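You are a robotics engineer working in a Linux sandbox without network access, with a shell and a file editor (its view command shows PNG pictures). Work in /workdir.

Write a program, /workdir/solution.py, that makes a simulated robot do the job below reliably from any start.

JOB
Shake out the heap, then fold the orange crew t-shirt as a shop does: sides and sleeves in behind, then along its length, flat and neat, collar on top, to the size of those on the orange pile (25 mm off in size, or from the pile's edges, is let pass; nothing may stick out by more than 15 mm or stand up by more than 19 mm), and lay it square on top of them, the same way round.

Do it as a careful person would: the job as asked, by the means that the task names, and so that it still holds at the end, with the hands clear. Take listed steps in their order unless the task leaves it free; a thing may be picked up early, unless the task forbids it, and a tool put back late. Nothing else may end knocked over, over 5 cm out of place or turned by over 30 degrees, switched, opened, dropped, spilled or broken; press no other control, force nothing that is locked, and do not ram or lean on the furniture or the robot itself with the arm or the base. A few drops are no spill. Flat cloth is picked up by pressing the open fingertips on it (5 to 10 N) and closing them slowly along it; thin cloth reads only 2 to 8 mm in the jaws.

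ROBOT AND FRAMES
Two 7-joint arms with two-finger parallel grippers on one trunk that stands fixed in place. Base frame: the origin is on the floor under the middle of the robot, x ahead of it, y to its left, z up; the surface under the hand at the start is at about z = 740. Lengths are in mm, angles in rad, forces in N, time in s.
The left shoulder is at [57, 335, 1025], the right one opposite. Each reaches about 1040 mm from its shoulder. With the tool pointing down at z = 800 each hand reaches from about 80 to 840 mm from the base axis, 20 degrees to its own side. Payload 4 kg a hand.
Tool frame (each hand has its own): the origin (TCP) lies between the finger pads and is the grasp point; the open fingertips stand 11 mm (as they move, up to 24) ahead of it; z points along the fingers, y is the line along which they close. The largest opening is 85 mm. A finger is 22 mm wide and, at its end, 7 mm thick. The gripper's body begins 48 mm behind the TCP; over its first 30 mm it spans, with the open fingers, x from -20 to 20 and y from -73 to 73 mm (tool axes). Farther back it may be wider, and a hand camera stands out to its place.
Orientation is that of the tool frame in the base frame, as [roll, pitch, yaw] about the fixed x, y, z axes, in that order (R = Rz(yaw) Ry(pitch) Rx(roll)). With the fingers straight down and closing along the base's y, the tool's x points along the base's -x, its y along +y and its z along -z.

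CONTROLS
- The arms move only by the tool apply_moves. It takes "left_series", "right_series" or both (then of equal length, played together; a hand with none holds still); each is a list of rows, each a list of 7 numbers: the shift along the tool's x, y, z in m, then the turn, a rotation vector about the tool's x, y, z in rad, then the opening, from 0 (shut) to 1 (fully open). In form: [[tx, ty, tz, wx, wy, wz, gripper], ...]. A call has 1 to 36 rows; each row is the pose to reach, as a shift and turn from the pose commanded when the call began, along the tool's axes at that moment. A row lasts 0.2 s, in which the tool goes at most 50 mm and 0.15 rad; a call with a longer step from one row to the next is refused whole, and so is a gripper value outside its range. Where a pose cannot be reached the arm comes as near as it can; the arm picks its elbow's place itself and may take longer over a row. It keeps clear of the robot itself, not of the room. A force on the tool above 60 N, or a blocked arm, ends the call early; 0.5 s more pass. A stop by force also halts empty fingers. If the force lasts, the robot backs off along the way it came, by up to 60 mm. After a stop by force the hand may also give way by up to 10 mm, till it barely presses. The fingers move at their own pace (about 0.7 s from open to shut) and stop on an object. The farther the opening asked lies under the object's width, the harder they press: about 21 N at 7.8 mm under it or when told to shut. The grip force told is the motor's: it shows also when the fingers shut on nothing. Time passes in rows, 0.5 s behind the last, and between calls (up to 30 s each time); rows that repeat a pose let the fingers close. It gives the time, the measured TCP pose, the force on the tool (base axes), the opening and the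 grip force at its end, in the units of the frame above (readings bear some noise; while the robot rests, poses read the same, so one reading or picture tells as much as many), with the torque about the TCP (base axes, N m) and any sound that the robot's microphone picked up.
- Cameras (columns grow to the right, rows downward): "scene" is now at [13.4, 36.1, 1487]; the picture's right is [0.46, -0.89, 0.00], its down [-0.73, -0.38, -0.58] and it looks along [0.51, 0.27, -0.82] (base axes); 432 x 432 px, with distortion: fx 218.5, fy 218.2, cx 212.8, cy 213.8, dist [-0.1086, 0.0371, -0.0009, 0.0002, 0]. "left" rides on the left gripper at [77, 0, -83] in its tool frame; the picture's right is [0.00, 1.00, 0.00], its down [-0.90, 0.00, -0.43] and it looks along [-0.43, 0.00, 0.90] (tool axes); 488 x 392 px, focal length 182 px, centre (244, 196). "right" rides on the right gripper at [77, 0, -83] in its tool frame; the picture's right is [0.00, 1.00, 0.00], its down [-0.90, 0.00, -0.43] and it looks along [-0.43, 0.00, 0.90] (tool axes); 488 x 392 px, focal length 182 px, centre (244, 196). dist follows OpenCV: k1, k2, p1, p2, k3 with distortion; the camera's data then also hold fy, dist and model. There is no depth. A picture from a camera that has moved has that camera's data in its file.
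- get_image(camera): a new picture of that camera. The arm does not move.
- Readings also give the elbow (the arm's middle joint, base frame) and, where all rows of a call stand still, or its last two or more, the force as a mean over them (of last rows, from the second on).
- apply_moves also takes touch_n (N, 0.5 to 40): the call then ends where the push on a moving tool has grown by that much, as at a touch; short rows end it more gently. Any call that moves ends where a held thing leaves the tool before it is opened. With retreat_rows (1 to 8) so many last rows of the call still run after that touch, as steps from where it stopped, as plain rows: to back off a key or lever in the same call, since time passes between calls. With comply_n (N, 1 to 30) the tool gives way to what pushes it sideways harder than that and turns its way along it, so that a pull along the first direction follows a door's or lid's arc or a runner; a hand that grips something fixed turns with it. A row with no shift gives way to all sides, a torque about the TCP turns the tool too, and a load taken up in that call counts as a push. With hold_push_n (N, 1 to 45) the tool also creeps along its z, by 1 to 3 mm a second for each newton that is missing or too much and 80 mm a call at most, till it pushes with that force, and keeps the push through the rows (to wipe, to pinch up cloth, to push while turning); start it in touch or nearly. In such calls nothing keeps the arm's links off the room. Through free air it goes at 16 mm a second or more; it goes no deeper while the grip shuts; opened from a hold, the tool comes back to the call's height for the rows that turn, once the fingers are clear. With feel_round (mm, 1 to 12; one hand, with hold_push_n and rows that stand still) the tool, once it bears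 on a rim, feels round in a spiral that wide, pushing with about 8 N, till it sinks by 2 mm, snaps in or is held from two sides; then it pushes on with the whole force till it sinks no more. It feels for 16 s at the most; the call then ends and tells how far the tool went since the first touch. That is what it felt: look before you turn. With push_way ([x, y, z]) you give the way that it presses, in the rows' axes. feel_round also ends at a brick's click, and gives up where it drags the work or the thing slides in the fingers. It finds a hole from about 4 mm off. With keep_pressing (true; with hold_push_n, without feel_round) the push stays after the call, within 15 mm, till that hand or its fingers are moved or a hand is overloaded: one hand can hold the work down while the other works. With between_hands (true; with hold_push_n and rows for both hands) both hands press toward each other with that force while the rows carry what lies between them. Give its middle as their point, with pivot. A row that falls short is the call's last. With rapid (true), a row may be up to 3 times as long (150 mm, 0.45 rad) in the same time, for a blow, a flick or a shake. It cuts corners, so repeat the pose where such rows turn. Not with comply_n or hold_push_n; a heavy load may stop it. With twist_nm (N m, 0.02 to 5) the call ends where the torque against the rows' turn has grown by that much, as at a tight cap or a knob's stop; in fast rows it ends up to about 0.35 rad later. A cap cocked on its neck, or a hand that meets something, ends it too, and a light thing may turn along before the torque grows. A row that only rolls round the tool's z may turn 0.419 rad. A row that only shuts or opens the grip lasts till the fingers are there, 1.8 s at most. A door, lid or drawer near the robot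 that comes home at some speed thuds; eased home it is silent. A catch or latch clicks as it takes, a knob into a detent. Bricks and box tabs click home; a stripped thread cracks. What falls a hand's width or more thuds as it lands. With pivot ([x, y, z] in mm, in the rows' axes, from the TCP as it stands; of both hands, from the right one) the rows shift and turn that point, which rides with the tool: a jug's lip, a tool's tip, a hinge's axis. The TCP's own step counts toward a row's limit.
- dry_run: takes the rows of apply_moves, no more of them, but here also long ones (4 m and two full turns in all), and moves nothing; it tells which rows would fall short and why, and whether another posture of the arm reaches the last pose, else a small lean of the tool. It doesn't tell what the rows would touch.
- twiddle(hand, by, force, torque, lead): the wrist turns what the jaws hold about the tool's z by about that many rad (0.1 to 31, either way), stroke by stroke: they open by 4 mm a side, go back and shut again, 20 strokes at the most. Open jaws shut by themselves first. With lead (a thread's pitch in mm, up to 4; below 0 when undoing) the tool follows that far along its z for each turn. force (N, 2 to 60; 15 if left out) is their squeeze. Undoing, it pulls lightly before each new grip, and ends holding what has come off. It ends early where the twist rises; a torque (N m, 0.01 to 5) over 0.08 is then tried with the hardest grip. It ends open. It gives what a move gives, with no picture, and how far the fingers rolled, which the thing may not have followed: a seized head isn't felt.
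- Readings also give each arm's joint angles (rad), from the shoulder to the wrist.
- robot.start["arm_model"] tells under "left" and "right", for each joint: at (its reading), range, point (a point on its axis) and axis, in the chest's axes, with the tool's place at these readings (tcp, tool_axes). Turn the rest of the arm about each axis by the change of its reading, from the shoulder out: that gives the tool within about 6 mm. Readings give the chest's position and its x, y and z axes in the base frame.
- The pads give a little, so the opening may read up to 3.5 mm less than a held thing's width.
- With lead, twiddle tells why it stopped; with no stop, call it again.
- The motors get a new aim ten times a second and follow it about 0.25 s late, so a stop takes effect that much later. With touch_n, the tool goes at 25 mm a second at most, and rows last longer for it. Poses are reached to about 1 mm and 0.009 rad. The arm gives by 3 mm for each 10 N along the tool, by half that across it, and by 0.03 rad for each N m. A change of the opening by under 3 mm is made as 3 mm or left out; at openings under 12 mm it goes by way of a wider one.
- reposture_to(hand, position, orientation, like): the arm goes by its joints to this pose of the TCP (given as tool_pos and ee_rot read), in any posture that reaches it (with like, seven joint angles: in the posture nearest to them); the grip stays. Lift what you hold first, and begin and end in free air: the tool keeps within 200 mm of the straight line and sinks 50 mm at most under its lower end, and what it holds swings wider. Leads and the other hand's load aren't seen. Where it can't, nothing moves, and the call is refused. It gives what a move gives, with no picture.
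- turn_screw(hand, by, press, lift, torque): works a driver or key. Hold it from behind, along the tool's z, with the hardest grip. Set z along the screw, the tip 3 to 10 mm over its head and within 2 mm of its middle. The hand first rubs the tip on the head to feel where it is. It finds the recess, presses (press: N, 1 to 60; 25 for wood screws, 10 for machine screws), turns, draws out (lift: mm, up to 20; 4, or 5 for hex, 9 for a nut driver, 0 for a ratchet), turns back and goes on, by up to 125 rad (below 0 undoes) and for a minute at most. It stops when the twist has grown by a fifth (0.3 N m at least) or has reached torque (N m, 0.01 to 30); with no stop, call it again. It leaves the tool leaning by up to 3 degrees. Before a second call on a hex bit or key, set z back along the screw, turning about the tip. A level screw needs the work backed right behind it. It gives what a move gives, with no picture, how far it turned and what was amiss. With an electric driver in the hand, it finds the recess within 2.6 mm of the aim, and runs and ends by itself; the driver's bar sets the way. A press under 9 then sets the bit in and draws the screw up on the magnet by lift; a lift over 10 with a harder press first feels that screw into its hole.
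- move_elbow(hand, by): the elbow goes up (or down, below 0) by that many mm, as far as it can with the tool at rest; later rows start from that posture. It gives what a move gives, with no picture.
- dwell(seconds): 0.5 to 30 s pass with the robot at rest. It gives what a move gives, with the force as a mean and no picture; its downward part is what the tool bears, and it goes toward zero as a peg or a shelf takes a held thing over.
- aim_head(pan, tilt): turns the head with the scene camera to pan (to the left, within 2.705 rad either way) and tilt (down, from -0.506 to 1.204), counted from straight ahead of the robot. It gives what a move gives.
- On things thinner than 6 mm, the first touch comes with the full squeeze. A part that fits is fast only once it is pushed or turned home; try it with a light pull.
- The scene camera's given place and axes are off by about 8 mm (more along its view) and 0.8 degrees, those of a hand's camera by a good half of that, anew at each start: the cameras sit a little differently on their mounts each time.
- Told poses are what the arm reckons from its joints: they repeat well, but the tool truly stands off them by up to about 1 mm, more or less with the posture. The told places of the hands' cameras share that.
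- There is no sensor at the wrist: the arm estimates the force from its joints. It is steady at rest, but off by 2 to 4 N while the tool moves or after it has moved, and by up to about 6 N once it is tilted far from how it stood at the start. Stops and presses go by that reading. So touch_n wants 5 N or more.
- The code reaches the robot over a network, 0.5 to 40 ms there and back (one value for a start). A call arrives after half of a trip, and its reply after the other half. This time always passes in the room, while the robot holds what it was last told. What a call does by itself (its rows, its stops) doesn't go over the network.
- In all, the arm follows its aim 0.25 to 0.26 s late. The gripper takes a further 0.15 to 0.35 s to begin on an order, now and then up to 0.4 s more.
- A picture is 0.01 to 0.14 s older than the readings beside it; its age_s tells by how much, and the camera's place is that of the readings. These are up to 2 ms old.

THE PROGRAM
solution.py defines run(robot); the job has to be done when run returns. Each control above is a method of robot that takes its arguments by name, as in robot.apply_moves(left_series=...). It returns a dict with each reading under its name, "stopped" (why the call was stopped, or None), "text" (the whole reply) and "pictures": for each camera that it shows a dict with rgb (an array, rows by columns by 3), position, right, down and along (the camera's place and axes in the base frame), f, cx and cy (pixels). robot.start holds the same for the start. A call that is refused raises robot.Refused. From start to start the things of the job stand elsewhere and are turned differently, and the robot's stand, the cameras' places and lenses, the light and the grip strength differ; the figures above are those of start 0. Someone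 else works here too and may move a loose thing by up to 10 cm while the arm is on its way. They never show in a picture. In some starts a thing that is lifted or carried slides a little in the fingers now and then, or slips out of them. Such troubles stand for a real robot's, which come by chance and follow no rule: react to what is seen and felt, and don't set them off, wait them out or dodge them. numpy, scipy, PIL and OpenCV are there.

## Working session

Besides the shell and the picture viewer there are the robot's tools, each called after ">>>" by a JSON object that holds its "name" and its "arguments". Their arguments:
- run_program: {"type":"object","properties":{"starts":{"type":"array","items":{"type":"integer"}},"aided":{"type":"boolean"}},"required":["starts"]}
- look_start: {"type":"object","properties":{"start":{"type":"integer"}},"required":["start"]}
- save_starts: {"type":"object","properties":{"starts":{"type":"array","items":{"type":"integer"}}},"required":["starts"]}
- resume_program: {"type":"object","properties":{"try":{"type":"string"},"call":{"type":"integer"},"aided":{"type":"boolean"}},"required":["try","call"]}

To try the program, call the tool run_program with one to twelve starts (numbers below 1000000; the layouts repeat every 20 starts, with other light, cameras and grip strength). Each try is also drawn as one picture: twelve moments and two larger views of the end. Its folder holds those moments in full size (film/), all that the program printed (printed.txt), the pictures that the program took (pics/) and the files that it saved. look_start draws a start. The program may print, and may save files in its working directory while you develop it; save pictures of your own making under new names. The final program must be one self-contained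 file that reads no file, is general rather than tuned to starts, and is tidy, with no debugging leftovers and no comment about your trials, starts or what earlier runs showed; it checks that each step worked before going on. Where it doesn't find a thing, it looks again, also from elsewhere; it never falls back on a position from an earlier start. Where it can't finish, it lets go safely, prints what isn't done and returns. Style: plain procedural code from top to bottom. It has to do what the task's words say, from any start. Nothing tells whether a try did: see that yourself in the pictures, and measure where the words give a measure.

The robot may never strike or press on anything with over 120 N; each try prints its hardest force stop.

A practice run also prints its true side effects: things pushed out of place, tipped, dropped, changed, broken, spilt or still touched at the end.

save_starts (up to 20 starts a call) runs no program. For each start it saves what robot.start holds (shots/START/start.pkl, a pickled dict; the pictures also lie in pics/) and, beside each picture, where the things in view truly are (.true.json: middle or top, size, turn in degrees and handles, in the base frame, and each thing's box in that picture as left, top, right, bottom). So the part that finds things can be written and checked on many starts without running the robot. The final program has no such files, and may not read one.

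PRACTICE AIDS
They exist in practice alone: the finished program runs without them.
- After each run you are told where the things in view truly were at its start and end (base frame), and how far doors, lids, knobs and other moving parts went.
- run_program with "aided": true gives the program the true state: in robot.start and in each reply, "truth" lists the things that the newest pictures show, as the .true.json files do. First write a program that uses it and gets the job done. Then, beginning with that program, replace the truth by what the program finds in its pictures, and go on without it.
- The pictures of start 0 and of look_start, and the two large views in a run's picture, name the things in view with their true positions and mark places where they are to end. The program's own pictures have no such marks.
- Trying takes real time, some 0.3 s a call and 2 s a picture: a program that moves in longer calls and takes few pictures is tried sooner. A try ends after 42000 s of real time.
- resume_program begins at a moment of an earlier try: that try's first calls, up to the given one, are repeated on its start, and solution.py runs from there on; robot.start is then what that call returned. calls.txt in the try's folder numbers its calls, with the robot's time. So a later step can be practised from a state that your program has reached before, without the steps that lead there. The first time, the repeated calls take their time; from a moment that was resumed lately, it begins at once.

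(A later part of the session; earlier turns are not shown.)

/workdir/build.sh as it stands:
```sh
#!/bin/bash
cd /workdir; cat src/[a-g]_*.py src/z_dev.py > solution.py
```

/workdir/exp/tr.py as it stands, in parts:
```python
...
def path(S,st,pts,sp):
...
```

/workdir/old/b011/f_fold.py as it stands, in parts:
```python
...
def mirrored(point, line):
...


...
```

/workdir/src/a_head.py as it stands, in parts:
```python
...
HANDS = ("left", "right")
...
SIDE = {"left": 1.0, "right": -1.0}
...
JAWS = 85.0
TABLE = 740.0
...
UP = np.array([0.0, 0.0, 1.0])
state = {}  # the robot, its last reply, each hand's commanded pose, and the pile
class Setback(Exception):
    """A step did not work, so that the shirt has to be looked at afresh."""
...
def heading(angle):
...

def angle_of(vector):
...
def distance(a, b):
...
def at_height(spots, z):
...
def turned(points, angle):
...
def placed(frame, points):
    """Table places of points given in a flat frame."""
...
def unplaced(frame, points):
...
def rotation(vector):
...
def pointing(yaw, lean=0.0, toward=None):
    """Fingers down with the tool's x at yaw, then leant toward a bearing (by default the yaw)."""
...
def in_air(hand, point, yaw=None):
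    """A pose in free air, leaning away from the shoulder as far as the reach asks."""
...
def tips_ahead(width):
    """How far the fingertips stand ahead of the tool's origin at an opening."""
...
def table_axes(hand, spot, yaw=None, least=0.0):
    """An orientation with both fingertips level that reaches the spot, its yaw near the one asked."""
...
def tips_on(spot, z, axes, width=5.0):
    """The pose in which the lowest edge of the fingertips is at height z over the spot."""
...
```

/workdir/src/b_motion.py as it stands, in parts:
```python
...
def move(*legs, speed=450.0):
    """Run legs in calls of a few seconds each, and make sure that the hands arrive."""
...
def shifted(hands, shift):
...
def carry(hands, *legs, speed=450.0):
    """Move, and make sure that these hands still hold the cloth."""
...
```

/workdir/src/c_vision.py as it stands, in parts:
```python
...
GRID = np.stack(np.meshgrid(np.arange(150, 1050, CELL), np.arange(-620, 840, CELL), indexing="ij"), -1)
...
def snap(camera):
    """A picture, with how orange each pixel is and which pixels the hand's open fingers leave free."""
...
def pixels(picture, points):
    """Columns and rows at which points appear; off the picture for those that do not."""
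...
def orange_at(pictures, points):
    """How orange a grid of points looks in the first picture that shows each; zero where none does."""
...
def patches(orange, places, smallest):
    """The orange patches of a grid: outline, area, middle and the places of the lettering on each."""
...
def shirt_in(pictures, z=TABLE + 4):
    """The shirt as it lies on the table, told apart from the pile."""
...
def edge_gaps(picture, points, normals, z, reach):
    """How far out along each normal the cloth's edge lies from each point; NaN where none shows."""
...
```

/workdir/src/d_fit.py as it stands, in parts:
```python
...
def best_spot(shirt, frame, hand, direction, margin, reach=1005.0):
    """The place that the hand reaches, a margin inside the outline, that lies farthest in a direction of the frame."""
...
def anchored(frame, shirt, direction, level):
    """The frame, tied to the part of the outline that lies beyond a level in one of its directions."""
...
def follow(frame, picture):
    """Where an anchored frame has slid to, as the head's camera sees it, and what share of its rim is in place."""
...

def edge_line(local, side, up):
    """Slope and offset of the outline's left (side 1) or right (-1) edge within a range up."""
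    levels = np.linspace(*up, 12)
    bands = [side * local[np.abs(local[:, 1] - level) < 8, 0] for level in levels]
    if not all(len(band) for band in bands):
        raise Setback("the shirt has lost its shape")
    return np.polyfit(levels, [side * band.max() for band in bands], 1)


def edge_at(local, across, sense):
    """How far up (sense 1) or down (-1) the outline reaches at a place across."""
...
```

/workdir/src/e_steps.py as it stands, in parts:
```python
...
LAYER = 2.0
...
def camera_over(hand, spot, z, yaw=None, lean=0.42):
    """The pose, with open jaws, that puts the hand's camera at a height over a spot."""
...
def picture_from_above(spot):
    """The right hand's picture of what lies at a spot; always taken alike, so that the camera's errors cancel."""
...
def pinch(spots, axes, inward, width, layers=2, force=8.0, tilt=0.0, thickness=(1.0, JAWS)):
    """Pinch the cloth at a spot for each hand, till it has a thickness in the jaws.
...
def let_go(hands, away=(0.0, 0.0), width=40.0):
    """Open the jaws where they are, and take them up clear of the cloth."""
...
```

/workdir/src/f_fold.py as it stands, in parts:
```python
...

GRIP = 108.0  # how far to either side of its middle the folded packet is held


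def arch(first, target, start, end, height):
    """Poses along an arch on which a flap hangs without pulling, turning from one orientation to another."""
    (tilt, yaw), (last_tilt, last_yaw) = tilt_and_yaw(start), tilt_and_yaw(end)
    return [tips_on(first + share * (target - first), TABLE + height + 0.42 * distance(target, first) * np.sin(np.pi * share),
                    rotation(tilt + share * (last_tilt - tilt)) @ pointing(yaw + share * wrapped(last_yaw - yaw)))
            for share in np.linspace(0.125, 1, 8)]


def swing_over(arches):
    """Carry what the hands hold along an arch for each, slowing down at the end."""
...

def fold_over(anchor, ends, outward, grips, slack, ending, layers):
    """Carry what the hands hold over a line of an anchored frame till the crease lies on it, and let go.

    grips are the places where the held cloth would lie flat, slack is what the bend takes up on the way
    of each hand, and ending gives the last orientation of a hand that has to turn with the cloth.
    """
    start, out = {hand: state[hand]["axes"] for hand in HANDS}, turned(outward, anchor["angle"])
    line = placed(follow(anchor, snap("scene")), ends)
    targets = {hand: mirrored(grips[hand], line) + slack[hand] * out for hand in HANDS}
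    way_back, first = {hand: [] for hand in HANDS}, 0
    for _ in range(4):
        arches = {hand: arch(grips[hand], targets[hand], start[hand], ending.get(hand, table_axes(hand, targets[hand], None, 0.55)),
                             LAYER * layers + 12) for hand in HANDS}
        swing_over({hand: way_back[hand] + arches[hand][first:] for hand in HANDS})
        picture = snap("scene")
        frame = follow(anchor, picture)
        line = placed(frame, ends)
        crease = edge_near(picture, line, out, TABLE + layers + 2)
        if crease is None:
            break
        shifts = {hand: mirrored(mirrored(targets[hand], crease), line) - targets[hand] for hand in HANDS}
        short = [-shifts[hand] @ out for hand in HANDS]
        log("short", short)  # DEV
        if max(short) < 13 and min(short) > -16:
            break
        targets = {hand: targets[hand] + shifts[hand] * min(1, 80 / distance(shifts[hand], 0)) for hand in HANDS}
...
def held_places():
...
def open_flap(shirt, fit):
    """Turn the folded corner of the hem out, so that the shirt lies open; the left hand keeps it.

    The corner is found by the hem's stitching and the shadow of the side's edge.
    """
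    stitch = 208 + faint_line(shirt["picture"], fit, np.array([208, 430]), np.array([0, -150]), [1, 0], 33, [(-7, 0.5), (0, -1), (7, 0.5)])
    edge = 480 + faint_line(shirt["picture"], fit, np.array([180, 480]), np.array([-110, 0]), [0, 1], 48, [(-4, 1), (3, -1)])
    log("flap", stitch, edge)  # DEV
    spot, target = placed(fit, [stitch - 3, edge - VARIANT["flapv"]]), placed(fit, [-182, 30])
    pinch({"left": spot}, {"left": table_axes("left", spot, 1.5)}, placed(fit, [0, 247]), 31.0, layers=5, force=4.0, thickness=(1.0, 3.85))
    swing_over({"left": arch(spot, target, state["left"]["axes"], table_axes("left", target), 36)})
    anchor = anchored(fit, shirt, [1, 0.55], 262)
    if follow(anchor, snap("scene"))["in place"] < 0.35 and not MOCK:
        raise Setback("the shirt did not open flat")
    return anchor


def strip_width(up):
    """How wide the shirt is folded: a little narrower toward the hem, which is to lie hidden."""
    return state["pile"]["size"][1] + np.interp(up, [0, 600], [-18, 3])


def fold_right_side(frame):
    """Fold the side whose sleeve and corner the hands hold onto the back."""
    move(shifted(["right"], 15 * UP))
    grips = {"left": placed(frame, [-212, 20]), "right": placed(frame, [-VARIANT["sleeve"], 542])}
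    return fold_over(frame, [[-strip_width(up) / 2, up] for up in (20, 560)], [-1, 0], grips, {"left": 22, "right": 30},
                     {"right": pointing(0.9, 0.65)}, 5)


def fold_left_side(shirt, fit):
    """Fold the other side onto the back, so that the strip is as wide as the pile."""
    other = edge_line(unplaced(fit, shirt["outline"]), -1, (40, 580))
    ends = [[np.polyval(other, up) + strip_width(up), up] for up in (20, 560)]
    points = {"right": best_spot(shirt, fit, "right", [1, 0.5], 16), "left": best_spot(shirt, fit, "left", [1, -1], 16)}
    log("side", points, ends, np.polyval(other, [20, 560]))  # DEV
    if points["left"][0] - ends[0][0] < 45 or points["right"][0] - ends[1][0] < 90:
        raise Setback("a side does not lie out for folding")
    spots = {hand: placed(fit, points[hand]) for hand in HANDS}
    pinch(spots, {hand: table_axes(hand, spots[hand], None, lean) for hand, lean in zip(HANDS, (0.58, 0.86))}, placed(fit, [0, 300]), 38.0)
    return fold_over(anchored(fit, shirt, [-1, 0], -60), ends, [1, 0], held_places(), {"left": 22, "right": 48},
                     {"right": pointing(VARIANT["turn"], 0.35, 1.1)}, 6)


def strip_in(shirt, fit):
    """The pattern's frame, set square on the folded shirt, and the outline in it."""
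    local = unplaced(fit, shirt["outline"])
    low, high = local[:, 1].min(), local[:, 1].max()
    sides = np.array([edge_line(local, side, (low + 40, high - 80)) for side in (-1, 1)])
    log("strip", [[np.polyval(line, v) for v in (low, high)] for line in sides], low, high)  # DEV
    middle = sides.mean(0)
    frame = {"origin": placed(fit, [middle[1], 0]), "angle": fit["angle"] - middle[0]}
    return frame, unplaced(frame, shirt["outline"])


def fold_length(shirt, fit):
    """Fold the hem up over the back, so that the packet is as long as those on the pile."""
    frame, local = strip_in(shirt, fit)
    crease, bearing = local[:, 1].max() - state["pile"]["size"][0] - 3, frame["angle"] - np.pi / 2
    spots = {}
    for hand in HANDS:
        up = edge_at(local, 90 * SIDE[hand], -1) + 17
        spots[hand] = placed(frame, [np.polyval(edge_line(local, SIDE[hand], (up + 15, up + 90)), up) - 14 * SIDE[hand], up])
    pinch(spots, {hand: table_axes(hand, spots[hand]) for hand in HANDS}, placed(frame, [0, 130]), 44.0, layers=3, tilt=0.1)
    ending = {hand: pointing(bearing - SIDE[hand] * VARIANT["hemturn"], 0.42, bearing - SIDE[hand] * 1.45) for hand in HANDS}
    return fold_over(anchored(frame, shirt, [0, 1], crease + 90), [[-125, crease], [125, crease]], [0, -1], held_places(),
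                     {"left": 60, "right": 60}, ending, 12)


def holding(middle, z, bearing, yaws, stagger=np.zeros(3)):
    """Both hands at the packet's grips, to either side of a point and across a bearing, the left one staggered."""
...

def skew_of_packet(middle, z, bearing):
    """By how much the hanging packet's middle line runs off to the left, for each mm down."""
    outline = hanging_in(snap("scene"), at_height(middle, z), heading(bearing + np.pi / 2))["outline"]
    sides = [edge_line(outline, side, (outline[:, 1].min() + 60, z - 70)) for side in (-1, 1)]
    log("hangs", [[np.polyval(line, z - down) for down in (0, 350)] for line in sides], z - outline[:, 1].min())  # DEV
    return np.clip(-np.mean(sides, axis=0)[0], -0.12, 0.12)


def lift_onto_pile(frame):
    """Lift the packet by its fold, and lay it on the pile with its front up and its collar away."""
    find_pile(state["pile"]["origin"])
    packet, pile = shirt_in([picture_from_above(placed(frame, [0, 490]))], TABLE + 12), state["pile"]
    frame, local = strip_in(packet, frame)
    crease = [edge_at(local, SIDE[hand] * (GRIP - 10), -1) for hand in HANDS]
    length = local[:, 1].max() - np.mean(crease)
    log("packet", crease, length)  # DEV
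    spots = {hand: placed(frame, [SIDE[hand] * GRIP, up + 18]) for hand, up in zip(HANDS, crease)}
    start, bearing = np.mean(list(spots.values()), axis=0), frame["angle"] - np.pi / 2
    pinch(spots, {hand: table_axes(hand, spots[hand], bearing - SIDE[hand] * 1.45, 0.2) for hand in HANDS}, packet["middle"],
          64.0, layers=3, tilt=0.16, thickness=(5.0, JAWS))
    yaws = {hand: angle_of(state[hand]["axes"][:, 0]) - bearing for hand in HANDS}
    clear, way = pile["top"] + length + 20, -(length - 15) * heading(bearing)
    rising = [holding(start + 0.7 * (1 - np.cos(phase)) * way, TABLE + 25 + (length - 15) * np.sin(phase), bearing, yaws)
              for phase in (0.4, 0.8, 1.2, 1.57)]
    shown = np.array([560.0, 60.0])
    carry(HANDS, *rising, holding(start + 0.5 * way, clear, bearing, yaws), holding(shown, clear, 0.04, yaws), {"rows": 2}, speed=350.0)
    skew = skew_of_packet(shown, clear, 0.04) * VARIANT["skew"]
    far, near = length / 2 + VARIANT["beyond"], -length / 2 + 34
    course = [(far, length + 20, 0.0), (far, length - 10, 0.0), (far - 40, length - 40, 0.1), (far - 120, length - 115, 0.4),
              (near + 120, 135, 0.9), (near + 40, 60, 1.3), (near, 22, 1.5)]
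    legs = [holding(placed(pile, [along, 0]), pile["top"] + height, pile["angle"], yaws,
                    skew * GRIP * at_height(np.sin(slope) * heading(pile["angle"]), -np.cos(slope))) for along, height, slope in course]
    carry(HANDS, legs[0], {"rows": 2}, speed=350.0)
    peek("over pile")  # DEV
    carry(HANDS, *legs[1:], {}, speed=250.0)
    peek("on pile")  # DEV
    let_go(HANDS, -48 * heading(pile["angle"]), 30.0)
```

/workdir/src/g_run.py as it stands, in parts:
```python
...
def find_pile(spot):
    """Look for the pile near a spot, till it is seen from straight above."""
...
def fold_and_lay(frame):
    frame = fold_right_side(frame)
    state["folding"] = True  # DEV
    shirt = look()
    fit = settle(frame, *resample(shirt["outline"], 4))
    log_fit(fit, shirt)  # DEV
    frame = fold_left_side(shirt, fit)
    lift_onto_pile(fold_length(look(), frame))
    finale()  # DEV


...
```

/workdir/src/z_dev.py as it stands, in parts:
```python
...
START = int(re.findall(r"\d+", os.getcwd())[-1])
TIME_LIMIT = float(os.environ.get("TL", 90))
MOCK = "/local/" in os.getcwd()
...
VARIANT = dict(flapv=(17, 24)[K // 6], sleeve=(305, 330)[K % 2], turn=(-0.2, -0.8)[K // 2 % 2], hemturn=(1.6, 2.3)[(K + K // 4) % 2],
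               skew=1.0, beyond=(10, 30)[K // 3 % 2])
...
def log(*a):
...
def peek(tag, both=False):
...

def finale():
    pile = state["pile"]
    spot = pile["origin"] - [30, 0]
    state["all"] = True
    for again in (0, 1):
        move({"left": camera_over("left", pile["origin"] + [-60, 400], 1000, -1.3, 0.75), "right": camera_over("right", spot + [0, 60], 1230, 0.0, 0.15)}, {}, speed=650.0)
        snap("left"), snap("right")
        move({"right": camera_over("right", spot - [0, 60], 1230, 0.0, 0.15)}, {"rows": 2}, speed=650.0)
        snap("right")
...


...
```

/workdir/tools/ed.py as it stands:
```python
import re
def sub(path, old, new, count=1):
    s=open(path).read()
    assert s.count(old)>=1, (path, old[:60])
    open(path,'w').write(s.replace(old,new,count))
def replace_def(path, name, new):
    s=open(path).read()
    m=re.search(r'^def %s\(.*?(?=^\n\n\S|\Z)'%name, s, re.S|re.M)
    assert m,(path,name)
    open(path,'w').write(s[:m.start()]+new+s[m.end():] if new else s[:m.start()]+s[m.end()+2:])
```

```bash
cd /workdir; python3 - <<'E'
import sys; sys.path[:0]=['tools']
from ed import *
replace_def('src/c_vision.py','edge_near','''def line_near(places, values, spread):
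    """Value and slope at zero of the line through the values near there; some are NaN and some are stray."""
    places, values = places[np.isfinite(values)], values[np.isfinite(values)]
    near = np.exp(-0.5 * (places / spread) ** 2)
    if near.sum() < 3:
        return np.zeros(2)
    rows = np.c_[np.ones(len(places)), places / spread]
    line = np.array([np.median(values[near > 0.5 * near.max()]), 0.0])
    for width in (20, 12, 8, 6):
        weighted = rows.T * near / (1 + ((values - rows @ line) / width) ** 2)
        line = np.linalg.solve(weighted @ rows + np.diag([0, 0.5]), weighted @ values)
    return line / [1, spread]
''')
s=open('src/c_vision.py').read()
s+='''

def heights_at(pictures, places, levels):
    """The height of the cloth over a grid of places: the level at which two pictures show the same grain."""
    def blurred(image, width):
        return cv2.GaussianBlur(image, (0, 0), width)

    grains = [picture["shade"] - blurred(picture["shade"], 2) for picture in pictures]
    grains = [grain / np.sqrt(blurred(grain ** 2, 2.5) + 2e-5) for grain in grains]
    likeness = []
    for z in levels:
        a, b = (cv2.remap(grain, *pixels(picture, at_height(places, z)), cv2.INTER_CUBIC) for grain, picture in zip(grains, pictures))
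        likeness.append(blurred(a * b, 5) / np.sqrt(blurred(a * a, 5) * blurred(b * b, 5) + 1e-9))
    return blurred(cv2.medianBlur(levels[np.argmax(likeness, axis=0)].astype(np.float32), 5), 2)
'''
open('src/c_vision.py','w').write(s)
f='src/f_fold.py'
sub(f,'''GRIP = 108.0  # how far to either side of its middle the folded packet is held


''','''
''')
replace_def(f,'fold_over','''def fold_over(anchor, crease, outward, grips, slack, ending, layers):
    """Carry what the hands hold over a crease's places in an anchored frame, till the cloth folds there, and let go.

    grips are the places where the held cloth would lie flat, slack is what the bend takes up on the way
    of each hand, and ending gives the last orientation of a hand that has to turn with the cloth.
    """
    start, out = {hand: state[hand]["axes"] for hand in HANDS}, turned(outward, anchor["angle"])
    along = turned(out, np.pi / 2)
    ends = placed(follow(anchor, snap("scene")), crease[[0, len(crease) // 2, -1]])
    targets = {hand: mirrored(grips[hand], line) + slack[hand] * out for hand, line in zip(HANDS, (ends[:2], ends[1:]))}
    way_back, first = {hand: [] for hand in HANDS}, 0
    for _ in range(4):
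        arches = {hand: arch(grips[hand], targets[hand], start[hand], ending.get(hand, table_axes(hand, targets[hand], None, 0.55)),
                             LAYER * layers + 12) for hand in HANDS}
        swing_over({hand: way_back[hand] + arches[hand][first:] for hand in HANDS})
        picture = snap("scene")
        frame = follow(anchor, picture)
        places = placed(frame, crease)
        gaps = edge_gaps(picture, places, np.tile(out, (len(places), 1)), TABLE + 1.6 * layers, 70)
        lines = {hand: line_near((places - targets[hand]) @ along, gaps, 140) for hand in HANDS}
        short = [lines[hand][0] for hand in HANDS]
        log("short", lines, gaps[::3])  # DEV
        if max(short) < 8 and min(short) > -11:
            break
        for hand in HANDS:
            targets[hand] = targets[hand] - np.clip(1.9 * lines[hand][0], -80, 80) * out
        if outward[0]:  # a sleeve can swing, so that the crease turns
            targets["right"] += np.clip(-200 * lines["right"][1], -30, 30) * along
        first = 3 if min(short) < -11 else 6
        way_back = {hand: arches[hand][-2:first - 2:-1] for hand in HANDS}
    move(shifted(HANDS, -7 * UP), speed=150.0)
    let_go(HANDS, -38 * out, 24.0)
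    return frame
''')
sub(f,'''placed(fit, [stitch - 3, edge - VARIANT["flapv"]]), placed(fit, [-182, 30])''','''placed(fit, [stitch - 3, edge - 17]), placed(fit, [-168, 30])''')
sub(f,'''31.0, layers=5, force=4.0, thickness=(1.0, 3.85))''','''25.0, layers=VARIANT["flap"], force=2.0, thickness=(1.0, 3.85))''')
sub(f,'''table_axes("left", target), 36)})''','''table_axes("left", target), 42)})''')
sub(f,'''    return state["pile"]["size"][1] + np.interp(up, [0, 600], [-18, 3])''','''    return state["pile"]["size"][1] + np.interp(up, [0, 320, 620], [VARIANT["taper"], -14, -10])''')
replace_def(f,'fold_right_side','''def fold_right_side(frame):
    """Fold the side whose sleeve and corner the hands hold onto the back."""
    grips = {"left": placed(frame, [-212, 20]), "right": held_places()["right"] + turned([0, -12], frame["angle"])}
    return fold_over(frame, np.c_[-strip_width(SIDE_LEVELS) / 2, SIDE_LEVELS], [-1, 0], grips, {"left": 34, "right": 50},
                     {"right": pointing(1.1, 0.55, 1.25)}, 5)
''')
replace_def(f,'fold_left_side','''def fold_left_side(shirt, fit):
    """Fold the other side onto the back, so that the strip is as wide as the pile."""
    local = unplaced(fit, shirt["outline"])
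    middles = edges_across(local, -1, SIDE_LEVELS) + strip_width(SIDE_LEVELS) / 2
    middle = np.polyval(np.polyfit(SIDE_LEVELS, middles, 1), SIDE_LEVELS)
    middle += np.percentile((middles - middle)[SIDE_LEVELS > 320], 25)
    crease = np.c_[middle + strip_width(SIDE_LEVELS) / 2, SIDE_LEVELS]
    points = {"right": best_spot(shirt, fit, "right", [1, 0.5], 16), "left": best_spot(shirt, fit, "left", [1, -1], 16)}
    log("side", points, middles[::3], middle[[0, -1]])  # DEV
    if points["left"][0] - crease[0, 0] < 40 or points["right"][0] - crease[-1, 0] < 90:
        raise Setback("a side does not lie out for folding")
    spots = {hand: placed(fit, points[hand]) for hand in HANDS}
    pinch(spots, {hand: table_axes(hand, spots[hand], None, lean) for hand, lean in zip(HANDS, (0.58, 0.86))}, placed(fit, [0, 300]), 38.0)
    return fold_over(anchored(fit, shirt, [-1, 0], -60), crease, [1, 0], held_places(), {"left": 10, "right": 54},
                     {"right": pointing(-0.5, 0.35, 1.1)}, 6)
''')
replace_def(f,'strip_in','''def strip_in(shirt, fit):
    """The pattern's frame, set square on the upper part of the folded shirt, and the outline in it."""
    local = unplaced(fit, shirt["outline"])
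    low, high = local[:, 1].min(), local[:, 1].max()
    sides = np.array([edge_line(local, side, (max(low + 40, high - 450), high - 65)) for side in (-1, 1)])
    log("strip", [edges_across(local, side, np.linspace(low + 40, high - 65, 7)) for side in (-1, 1)], low, high)  # DEV
    middle = sides.mean(0)
    frame = {"origin": placed(fit, [middle[1], 0]), "angle": fit["angle"] - middle[0]}
    return frame, unplaced(frame, shirt["outline"])
''')
replace_def(f,'fold_length','''def fold_length(shirt, fit):
    """Fold the hem up over the back, so that the packet is as long as those on the pile."""
    frame, local = strip_in(shirt, fit)
    level, bearing = local[:, 1].max() - state["pile"]["size"][0] + 6, frame["angle"] - np.pi / 2
    points = {}
    for hand in HANDS:
        up = edge_at(local, 80 * SIDE[hand], -1) + 19
        points[hand] = np.array([np.polyval(edge_line(local, SIDE[hand], (up + 15, up + 90)), up) - VARIANT["hemin"] * SIDE[hand], up])
    spots = {hand: placed(frame, points[hand]) for hand in HANDS}
    pinch(spots, {hand: table_axes(hand, spots[hand]) for hand in HANDS}, placed(frame, [0, 130]), 2 * VARIANT["hemin"] + 16, layers=3, force=9.0, tilt=0.1)
    aside = turned([(points["left"][0] + points["right"][0]) / 2, 0], frame["angle"])
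    ending = {hand: pointing(bearing - SIDE[hand] * 2.3, 0.45, bearing - SIDE[hand] * 2.1) for hand in HANDS}
    return fold_over(anchored(frame, shirt, [0, 1], level + 90), np.linspace([110, level], [-110, level], 30), [0, -1],
                     {hand: spot - aside for hand, spot in held_places().items()}, {"left": 72, "right": 60}, ending, 12)
''')
replace_def(f,'holding','''def holding(grip, middle, z, bearing, slope=0.0):
    """Both hands at the packet's fold, to either side of a point; the packet runs down from it, sloping toward a bearing."""
    toward_collar = at_height(np.sin(slope) * heading(bearing), -np.cos(slope))
    poses = {}
    for hand in HANDS:
        tips = at_height(middle + SIDE[hand] * grip["half"] * heading(bearing + np.pi / 2), z) + SIDE[hand] * grip["stagger"] * toward_collar
        axes = rotation(at_height(-0.15 * SIDE[hand] * heading(bearing), 0)) @ in_air(hand, tips, bearing + grip[hand])["axes"]
        poses[hand] = {"at": tips - tips_ahead(5) * axes[:, 2], "axes": axes}
    return poses
''')
replace_def(f,'skew_of_packet','')
replace_def(f,'lift_onto_pile','''def lift_onto_pile(frame):
    """Lift the packet by its fold, and lay it on the pile with its front up and its collar away."""
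    find_pile(state["pile"]["origin"])
    packet, pile = shirt_in([picture_from_above(placed(frame, [0, 490]))], TABLE + 16), state["pile"]
    frame, local = strip_in(packet, frame)
    low = local[:, 1].min()
    half = np.mean([side * edges_across(local, side, low + np.array([35, 50])) for side in (-1, 1)]) - VARIANT["inset"]
    crease = [edge_at(local, SIDE[hand] * (half - 15), -1) for hand in HANDS]
    length = local[:, 1].max() - np.mean(crease)
    log("packet", half, crease, length)  # DEV
    spots = {hand: placed(frame, [SIDE[hand] * half, up + 18]) for hand, up in zip(HANDS, crease)}
    start, bearing = np.mean(list(spots.values()), axis=0), frame["angle"] - np.pi / 2
    pinch(spots, {hand: table_axes(hand, spots[hand], bearing - SIDE[hand] * 1.45, 0.2) for hand in HANDS}, packet["middle"],
          64.0, layers=3, tilt=0.16, thickness=(5.0, JAWS))
    grip = {"half": half, "stagger": (crease[0] - crease[1]) / 2, **{hand: angle_of(state[hand]["axes"][:, 0]) - bearing for hand in HANDS}}
    clear, way = pile["top"] + length + 25, -(length - 15) * heading(bearing)
    rising = [holding(grip, start + 0.7 * (1 - np.cos(phase)) * way, TABLE + 25 + (length - 15) * np.sin(phase), bearing, phase - 1.57)
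              for phase in (0.4, 0.8, 1.2, 1.57)]
    far, near = length / 2 + 20, -length / 2 + 27
    course = [(far, length + 25, 0.0), (far, length - 10, 0.0), (far - 40, length - 40, 0.1), (far - 120, length - 115, 0.4),
              (near + 120, 135, 0.9), (near + 40, 60, 1.3), (near, 22, 1.5)]
    legs = [holding(grip, placed(pile, [along, 0]), pile["top"] + height, pile["angle"], slope) for along, height, slope in course]
    carry(HANDS, *rising, holding(grip, start + 0.5 * way, clear, bearing), legs[0], {"rows": 2}, speed=350.0)
    peek("over pile")  # DEV
    carry(HANDS, *legs[1:], {}, speed=250.0)
    let_go(HANDS, -48 * heading(pile["angle"]), 30.0)


def bumps_on_pile():
    """The places where the laid shirt stands up from its usual level, and by how much; the highest first."""
    pile = state["pile"]
    pictures = [picture_from_above(pile["origin"] + [0, aside]) for aside in (60, -60)]
    places = placed(pile, np.stack(np.meshgrid(np.arange(-165, 150, 1.5), np.arange(-118, 119, 1.5), indexing="ij"), -1))
    heights = heights_at(pictures, places, pile["top"] + np.arange(-10, 70, 2.0))
    log("heights", np.percentile(heights, [5, 50, 95, 100]))  # DEV
    heights, bumps = heights - np.median(heights), []
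    for _ in range(4):
        top = np.unravel_index(heights.argmax(), heights.shape)
        bumps.append((places[top], heights[top]))
        heights[np.linalg.norm(places - places[top], axis=-1) < 42] = 0
    log("bumps", [[*unplaced(pile, place), height] for place, height in bumps])  # DEV
    return bumps


def pat_flat():
    """Press down whatever stands up from the laid shirt; gives the height of the highest bump that is left."""
    for again in (True, False):
        bumps = bumps_on_pile()
        if not again or bumps[0][1] < 10:
            return bumps[0][1]
        legs = []
        for place in [place for place, height in bumps if height > 8]:
            high, low = ({"right": {**tips_on(place, state["pile"]["top"] + z, table_axes("right", place), 22), "open": 22.0}} for z in (62, VARIANT["pat"]))
            legs += [high, {**low, "speed": 130.0}, {}, high]
        move(legs[0], {}, speed=650.0)
        move(*legs[1:], speed=400.0)


def overhang():
    """How far the cloth reaches beyond the pile's near, right, far and left edge."""
    pile = state["pile"]
    found = patches(orange_at([picture_from_above(pile["origin"])], at_height(GRID, pile["top"] + 6)), GRID, 40000)
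    local = unplaced(pile, min(found, key=lambda patch: distance(patch["middle"], pile["origin"]))["outline"])
    return np.r_[-local.min(0), local.max(0)] - np.tile(pile["size"] / 2, 2)
''')
sub(f,'''
def arch(first''','''SIDE_LEVELS = np.linspace(20, 615, 44)  # the levels above the hem at which the sides' creases are checked


def arch(first''')
replace_def('src/d_fit.py','edge_line','''def edges_across(local, side, levels):
    """How far across the outline's left (side 1) or right (-1) edge lies at some levels up."""
    bands = [side * local[np.abs(local[:, 1] - level) < 8, 0] for level in levels]
    if sum(len(band) > 0 for band in bands) < 0.8 * len(bands):
        raise Setback("the shirt has lost its shape")
    return np.interp(levels, *np.transpose([(level, side * band.max()) for level, band in zip(levels, bands) if len(band)]))


def edge_line(local, side, up):
    """Slope and offset of that edge within a range up."""
    levels = np.linspace(*up, 12)
    return np.polyfit(levels, edges_across(local, side, levels), 1)
''')
sub('src/g_run.py','''    finale()  # DEV
''','''    state["all"] = True  # DEV
    bump, beyond = pat_flat(), overhang()
    log("END", bump, beyond)  # DEV
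    finale()  # DEV
''')
replace_def('src/z_dev.py','finale','''def finale():
    pile = state["pile"]
    move({"left": camera_over("left", pile["origin"] + [-60, 400], 1000, -1.3, 0.75)}, {}, speed=650.0)
    snap("left")
''')
s=open('src/z_dev.py').read()
import re
s=re.sub(r'VARIANT = dict\(.*?\)\nT0','VARIANT = dict(flap=(5.25, 5.9)[K % 2], taper=(-34, -52)[K // 2 % 2], hemin=(14, 22)[(K + K // 4) % 2], inset=(17, 27)[K // 3 % 2], pat=(15, 10)[K // 6])\nT0',s,flags=re.S)
s=s.replace('os.environ.get("TL", 90)','os.environ.get("TL", 80)')
open('src/z_dev.py','w').write(s)
E
./build.sh; head -12 src/f_fold.py; (VAR=0 python3 tools/ff.py 2 > /tmp/a.txt 2>&1 &  VAR=3 python3 tools/ff.py 3 > /tmp/b.txt 2>&1; wait); cat /tmp/a.txt /tmp/b.txt; for d in f_2 f_3; do grep -v "^[0-9.]*   \." local/$d/log.txt | grep -v " pic " | cut -c1-220; python3 tools/clr.py local/$d | tail -5; done
```

```text
# ---------------------------------------------------------------- folding

SIDE_LEVELS = np.linspace(20, 615, 44)  # the levels above the hem at which the sides' creases are checked


def arch(first, target, start, end, height):
    """Poses along an arch on which a flap hangs without pulling, turning from one orientation to another."""
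    (tilt, yaw), (last_tilt, last_yaw) = tilt_and_yaw(start), tilt_and_yaw(end)
    return [tips_on(first + share * (target - first), TABLE + height + 0.42 * distance(target, first) * np.sin(np.pi * share),
                    rotation(tilt + share * (last_tilt - tilt)) @ pointing(yaw + share * wrapped(last_yaw - yaw)))
5.8 pile {origin=[647,-304] angle=0.26 size=[352,273] top=779}
7.3 head [0.50,-0.15,-0.82,-0.21,1.06,-1.24] 216 0.86
7.3 pinch {left=[930,29] right=[438,-113]} 40
12.0 follow [-0.19,-1.54,0.09] 33 36 141
14.5 follow [0.12,-0.82,0.51] 40 43 141
14.5 short {left=[3.57,0.02] right=[-1.82,0.00]} [4.17,2.48,0.83,-0.22,-0.87,nan,nan,nan,nan,nan,nan,nan,-2.18,-2.04,-1.33]
18.6 FIT {score=0 origin=[936,259] angle=1.66 ink=0 face=None area=261 neck=0.76 sh=[0.45,0.94] sl=[0.00,0.71] side=[0.00,0.98] hem=[0.00,0.98]}
18.6 side {right=[338,491] left=[224,16]} [-17,-16,-14,-14,-10,-7.92,-9,-7.28,-5.86,-4.94,-4.01,-2.83,-2.43,-1.50,-0.84] [-17,1.22]
18.6 pinch {left=[900,481] right=[417,553]} 38
23.0 follow [-0.71,7.58,1.07] 73 86 137
25.5 follow [-0.22,5.80,1.66] 69 83 137
25.5 short {left=[6.08,-0.02] right=[9,0.03]} [7.36,5.11,3.57,2.85,2.81,1.74,3.59,2.58,4.05,5.36,6.47,9,8,10,14]
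27.2 follow [0.33,5.36,1.69] 65 80 137
27.2 short {left=[3.29,-0.01] right=[7.08,0.03]} [2.13,1.03,1.68,1.70,1.69,1.76,1.77,2.94,3.17,4.41,5.63,6.88,8,10,10]
31.3 strip [[-144,-142,-141,-141,-139,-135,-135],[104,110,112,119,125,134,140]] -9 667
31.3 pinch {left=[910,354] right=[927,136]} 44
35.8 follow [0.55,3.72,0.68] 80 100 100
39.1 follow [-1.39,1.42,-0.00] 45 61 100
39.1 short {left=[11,-0.01] right=[14,-0.01]} [12,12,12,12,12,12,12,12,12,nan]
41.6 follow [-2.28,1.23,-0.03] 39 56 100
41.6 short {left=[1.09,0.01] right=[0.44,-0.00]} [2.19,1.67,1.03,1.09,-1.79,-1.91,-1.32,0.34,1.73,3.03]
46.0 pile {origin=[647,-304] angle=0.26 size=[352,274] top=779}
48.7 strip [[-156,-164,-170,-175,-173,-156,-138],[162,173,181,186,188,167,136]] 311 669
48.7 packet 141 [315,322] 351
48.7 pinch {left=[596,373] right=[601,90]} 64
55.6 pinch {left=[591,367] right=[595,95]} 78
61.2 pinch {left=[585,361] right=[589,101]} 95
69.9 over pile
77.5 heights [783,803,827,847]
77.5 bumps [[-148,-106,44],[-72,-116,43],[-75,33,37],[124,57,34]]
86.4 heights [783,804,829,847]
86.4 bumps [[-108,-88,42],[96,-118,42],[-65,94,35],[-142,-118,33]]
87.3 END 42 [11,80,40,49]
20.0:42 20.5:57 21.0:62 21.5:62 22.0:64 22.5:63 23.0:53 23.5:29 24.0:39 81.5:65 82.0:64 83.5:39 84.0:42
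5.8 pile {origin=[606,-313] angle=-0.00 size=[348,271] top=779}
7.1 head [0.76,-0.46,-0.20,-0.19,0.52,0.18] 218 0.91
7.1 pinch {left=[910,25] right=[419,-119]} 40
11.8 follow [-0.66,0.09,-0.01] 34 37 138
14.3 follow [-0.68,-0.68,-0.07] 85 95 138
14.3 short {left=[15,0.02] right=[2.41,0.02]} [16,13,14,11,11,nan,nan,nan,nan,nan,nan,nan,2.77,2.05,0.43]
16.0 follow [1.15,-1.87,-1.19] 90 100 138
16.0 short {left=[-2.36,0.00] right=[-0.70,-0.00]} [-1.14,-3.50,-0.47,-2.99,-5.06,nan,nan,nan,nan,nan,nan,nan,0.17,-0.36,-0.17]
20.0 FIT {score=0 origin=[918,249] angle=1.66 ink=0 face=None area=254 neck=0.55 sh=[0.38,0.95] sl=[0.00,0.65] side=[0.00,0.97] hem=[0.00,0.86]}
20.0 side {right=[338,489] left=[223,26]} [-11,-11,-10,-10,-7.76,-4.69,-4.62,-1.80,-3.42,-5.01,-4.13,-4.02,-3.14,-4.74,-4.11] [-11,-2.25]
20.0 pinch {left=[873,469] right=[402,544]} 38
24.5 follow [-1.82,3.76,-0.46] 67 83 133
27.0 follow [0.41,1.78,-0.56] 63 76 133
27.0 short {left=[-5.33,-0.01] right=[4.38,0.05]} [-3.62,-4.26,-5.57,-7.63,-9,-6.63,-6.80,-7.00,-5.98,-4.32,-1.02,3.48,7.02,10,10]
31.0 strip [[-128,-133,-137,-144,-149,-151,-146],[92,96,102,106,117,120,129]] 13 664
31.0 pinch {left=[878,316] right=[896,142]} 60
35.5 follow [2.12,7.26,0.04] 76 99 99
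38.8 follow [1.45,6.56,-0.14] 51 66 99
38.8 short {left=[-2.14,-0.01] right=[-0.18,-0.01]} [-5.57,-0.54,-1.15,-1.90,-1.94,-3.18,-0.59,1.25,nan,nan]
43.3 pile {origin=[604,-313] angle=-0.00 size=[346,271] top=779}
46.0 strip [[-149,-146,-147,-138,-139,-137,-134],[144,155,160,169,171,167,155]] 301 648
46.0 packet 117 [317,302] 341
46.0 pinch {left=[588,331] right=[603,97]} 64
53.0 pinch {left=[582,326] right=[597,102]} 78
58.6 pinch {left=[576,321]} 95
67.3 over pile
74.7 heights [777,807,830,847]
74.7 bumps [[-141,53,40],[-165,-13,38],[-99,71,32],[12,-79,27]]
83.6 heights [777,799,829,846]
83.6 bumps [[-146,5.00,47],[-101,57,47],[-165,103,43],[6.00,-84,38]]
84.5 END 47 [59,39,-6.01,47]
21.5:49 22.0:69 24.5:64 25.0:42 25.5:62 73.0:56 73.5:69 75.5:-5 76.0:-18 76.5:-18 77.0:-2 77.5:38 78.0:30 78.5:-3 79.0:-1 79.5:-1
```

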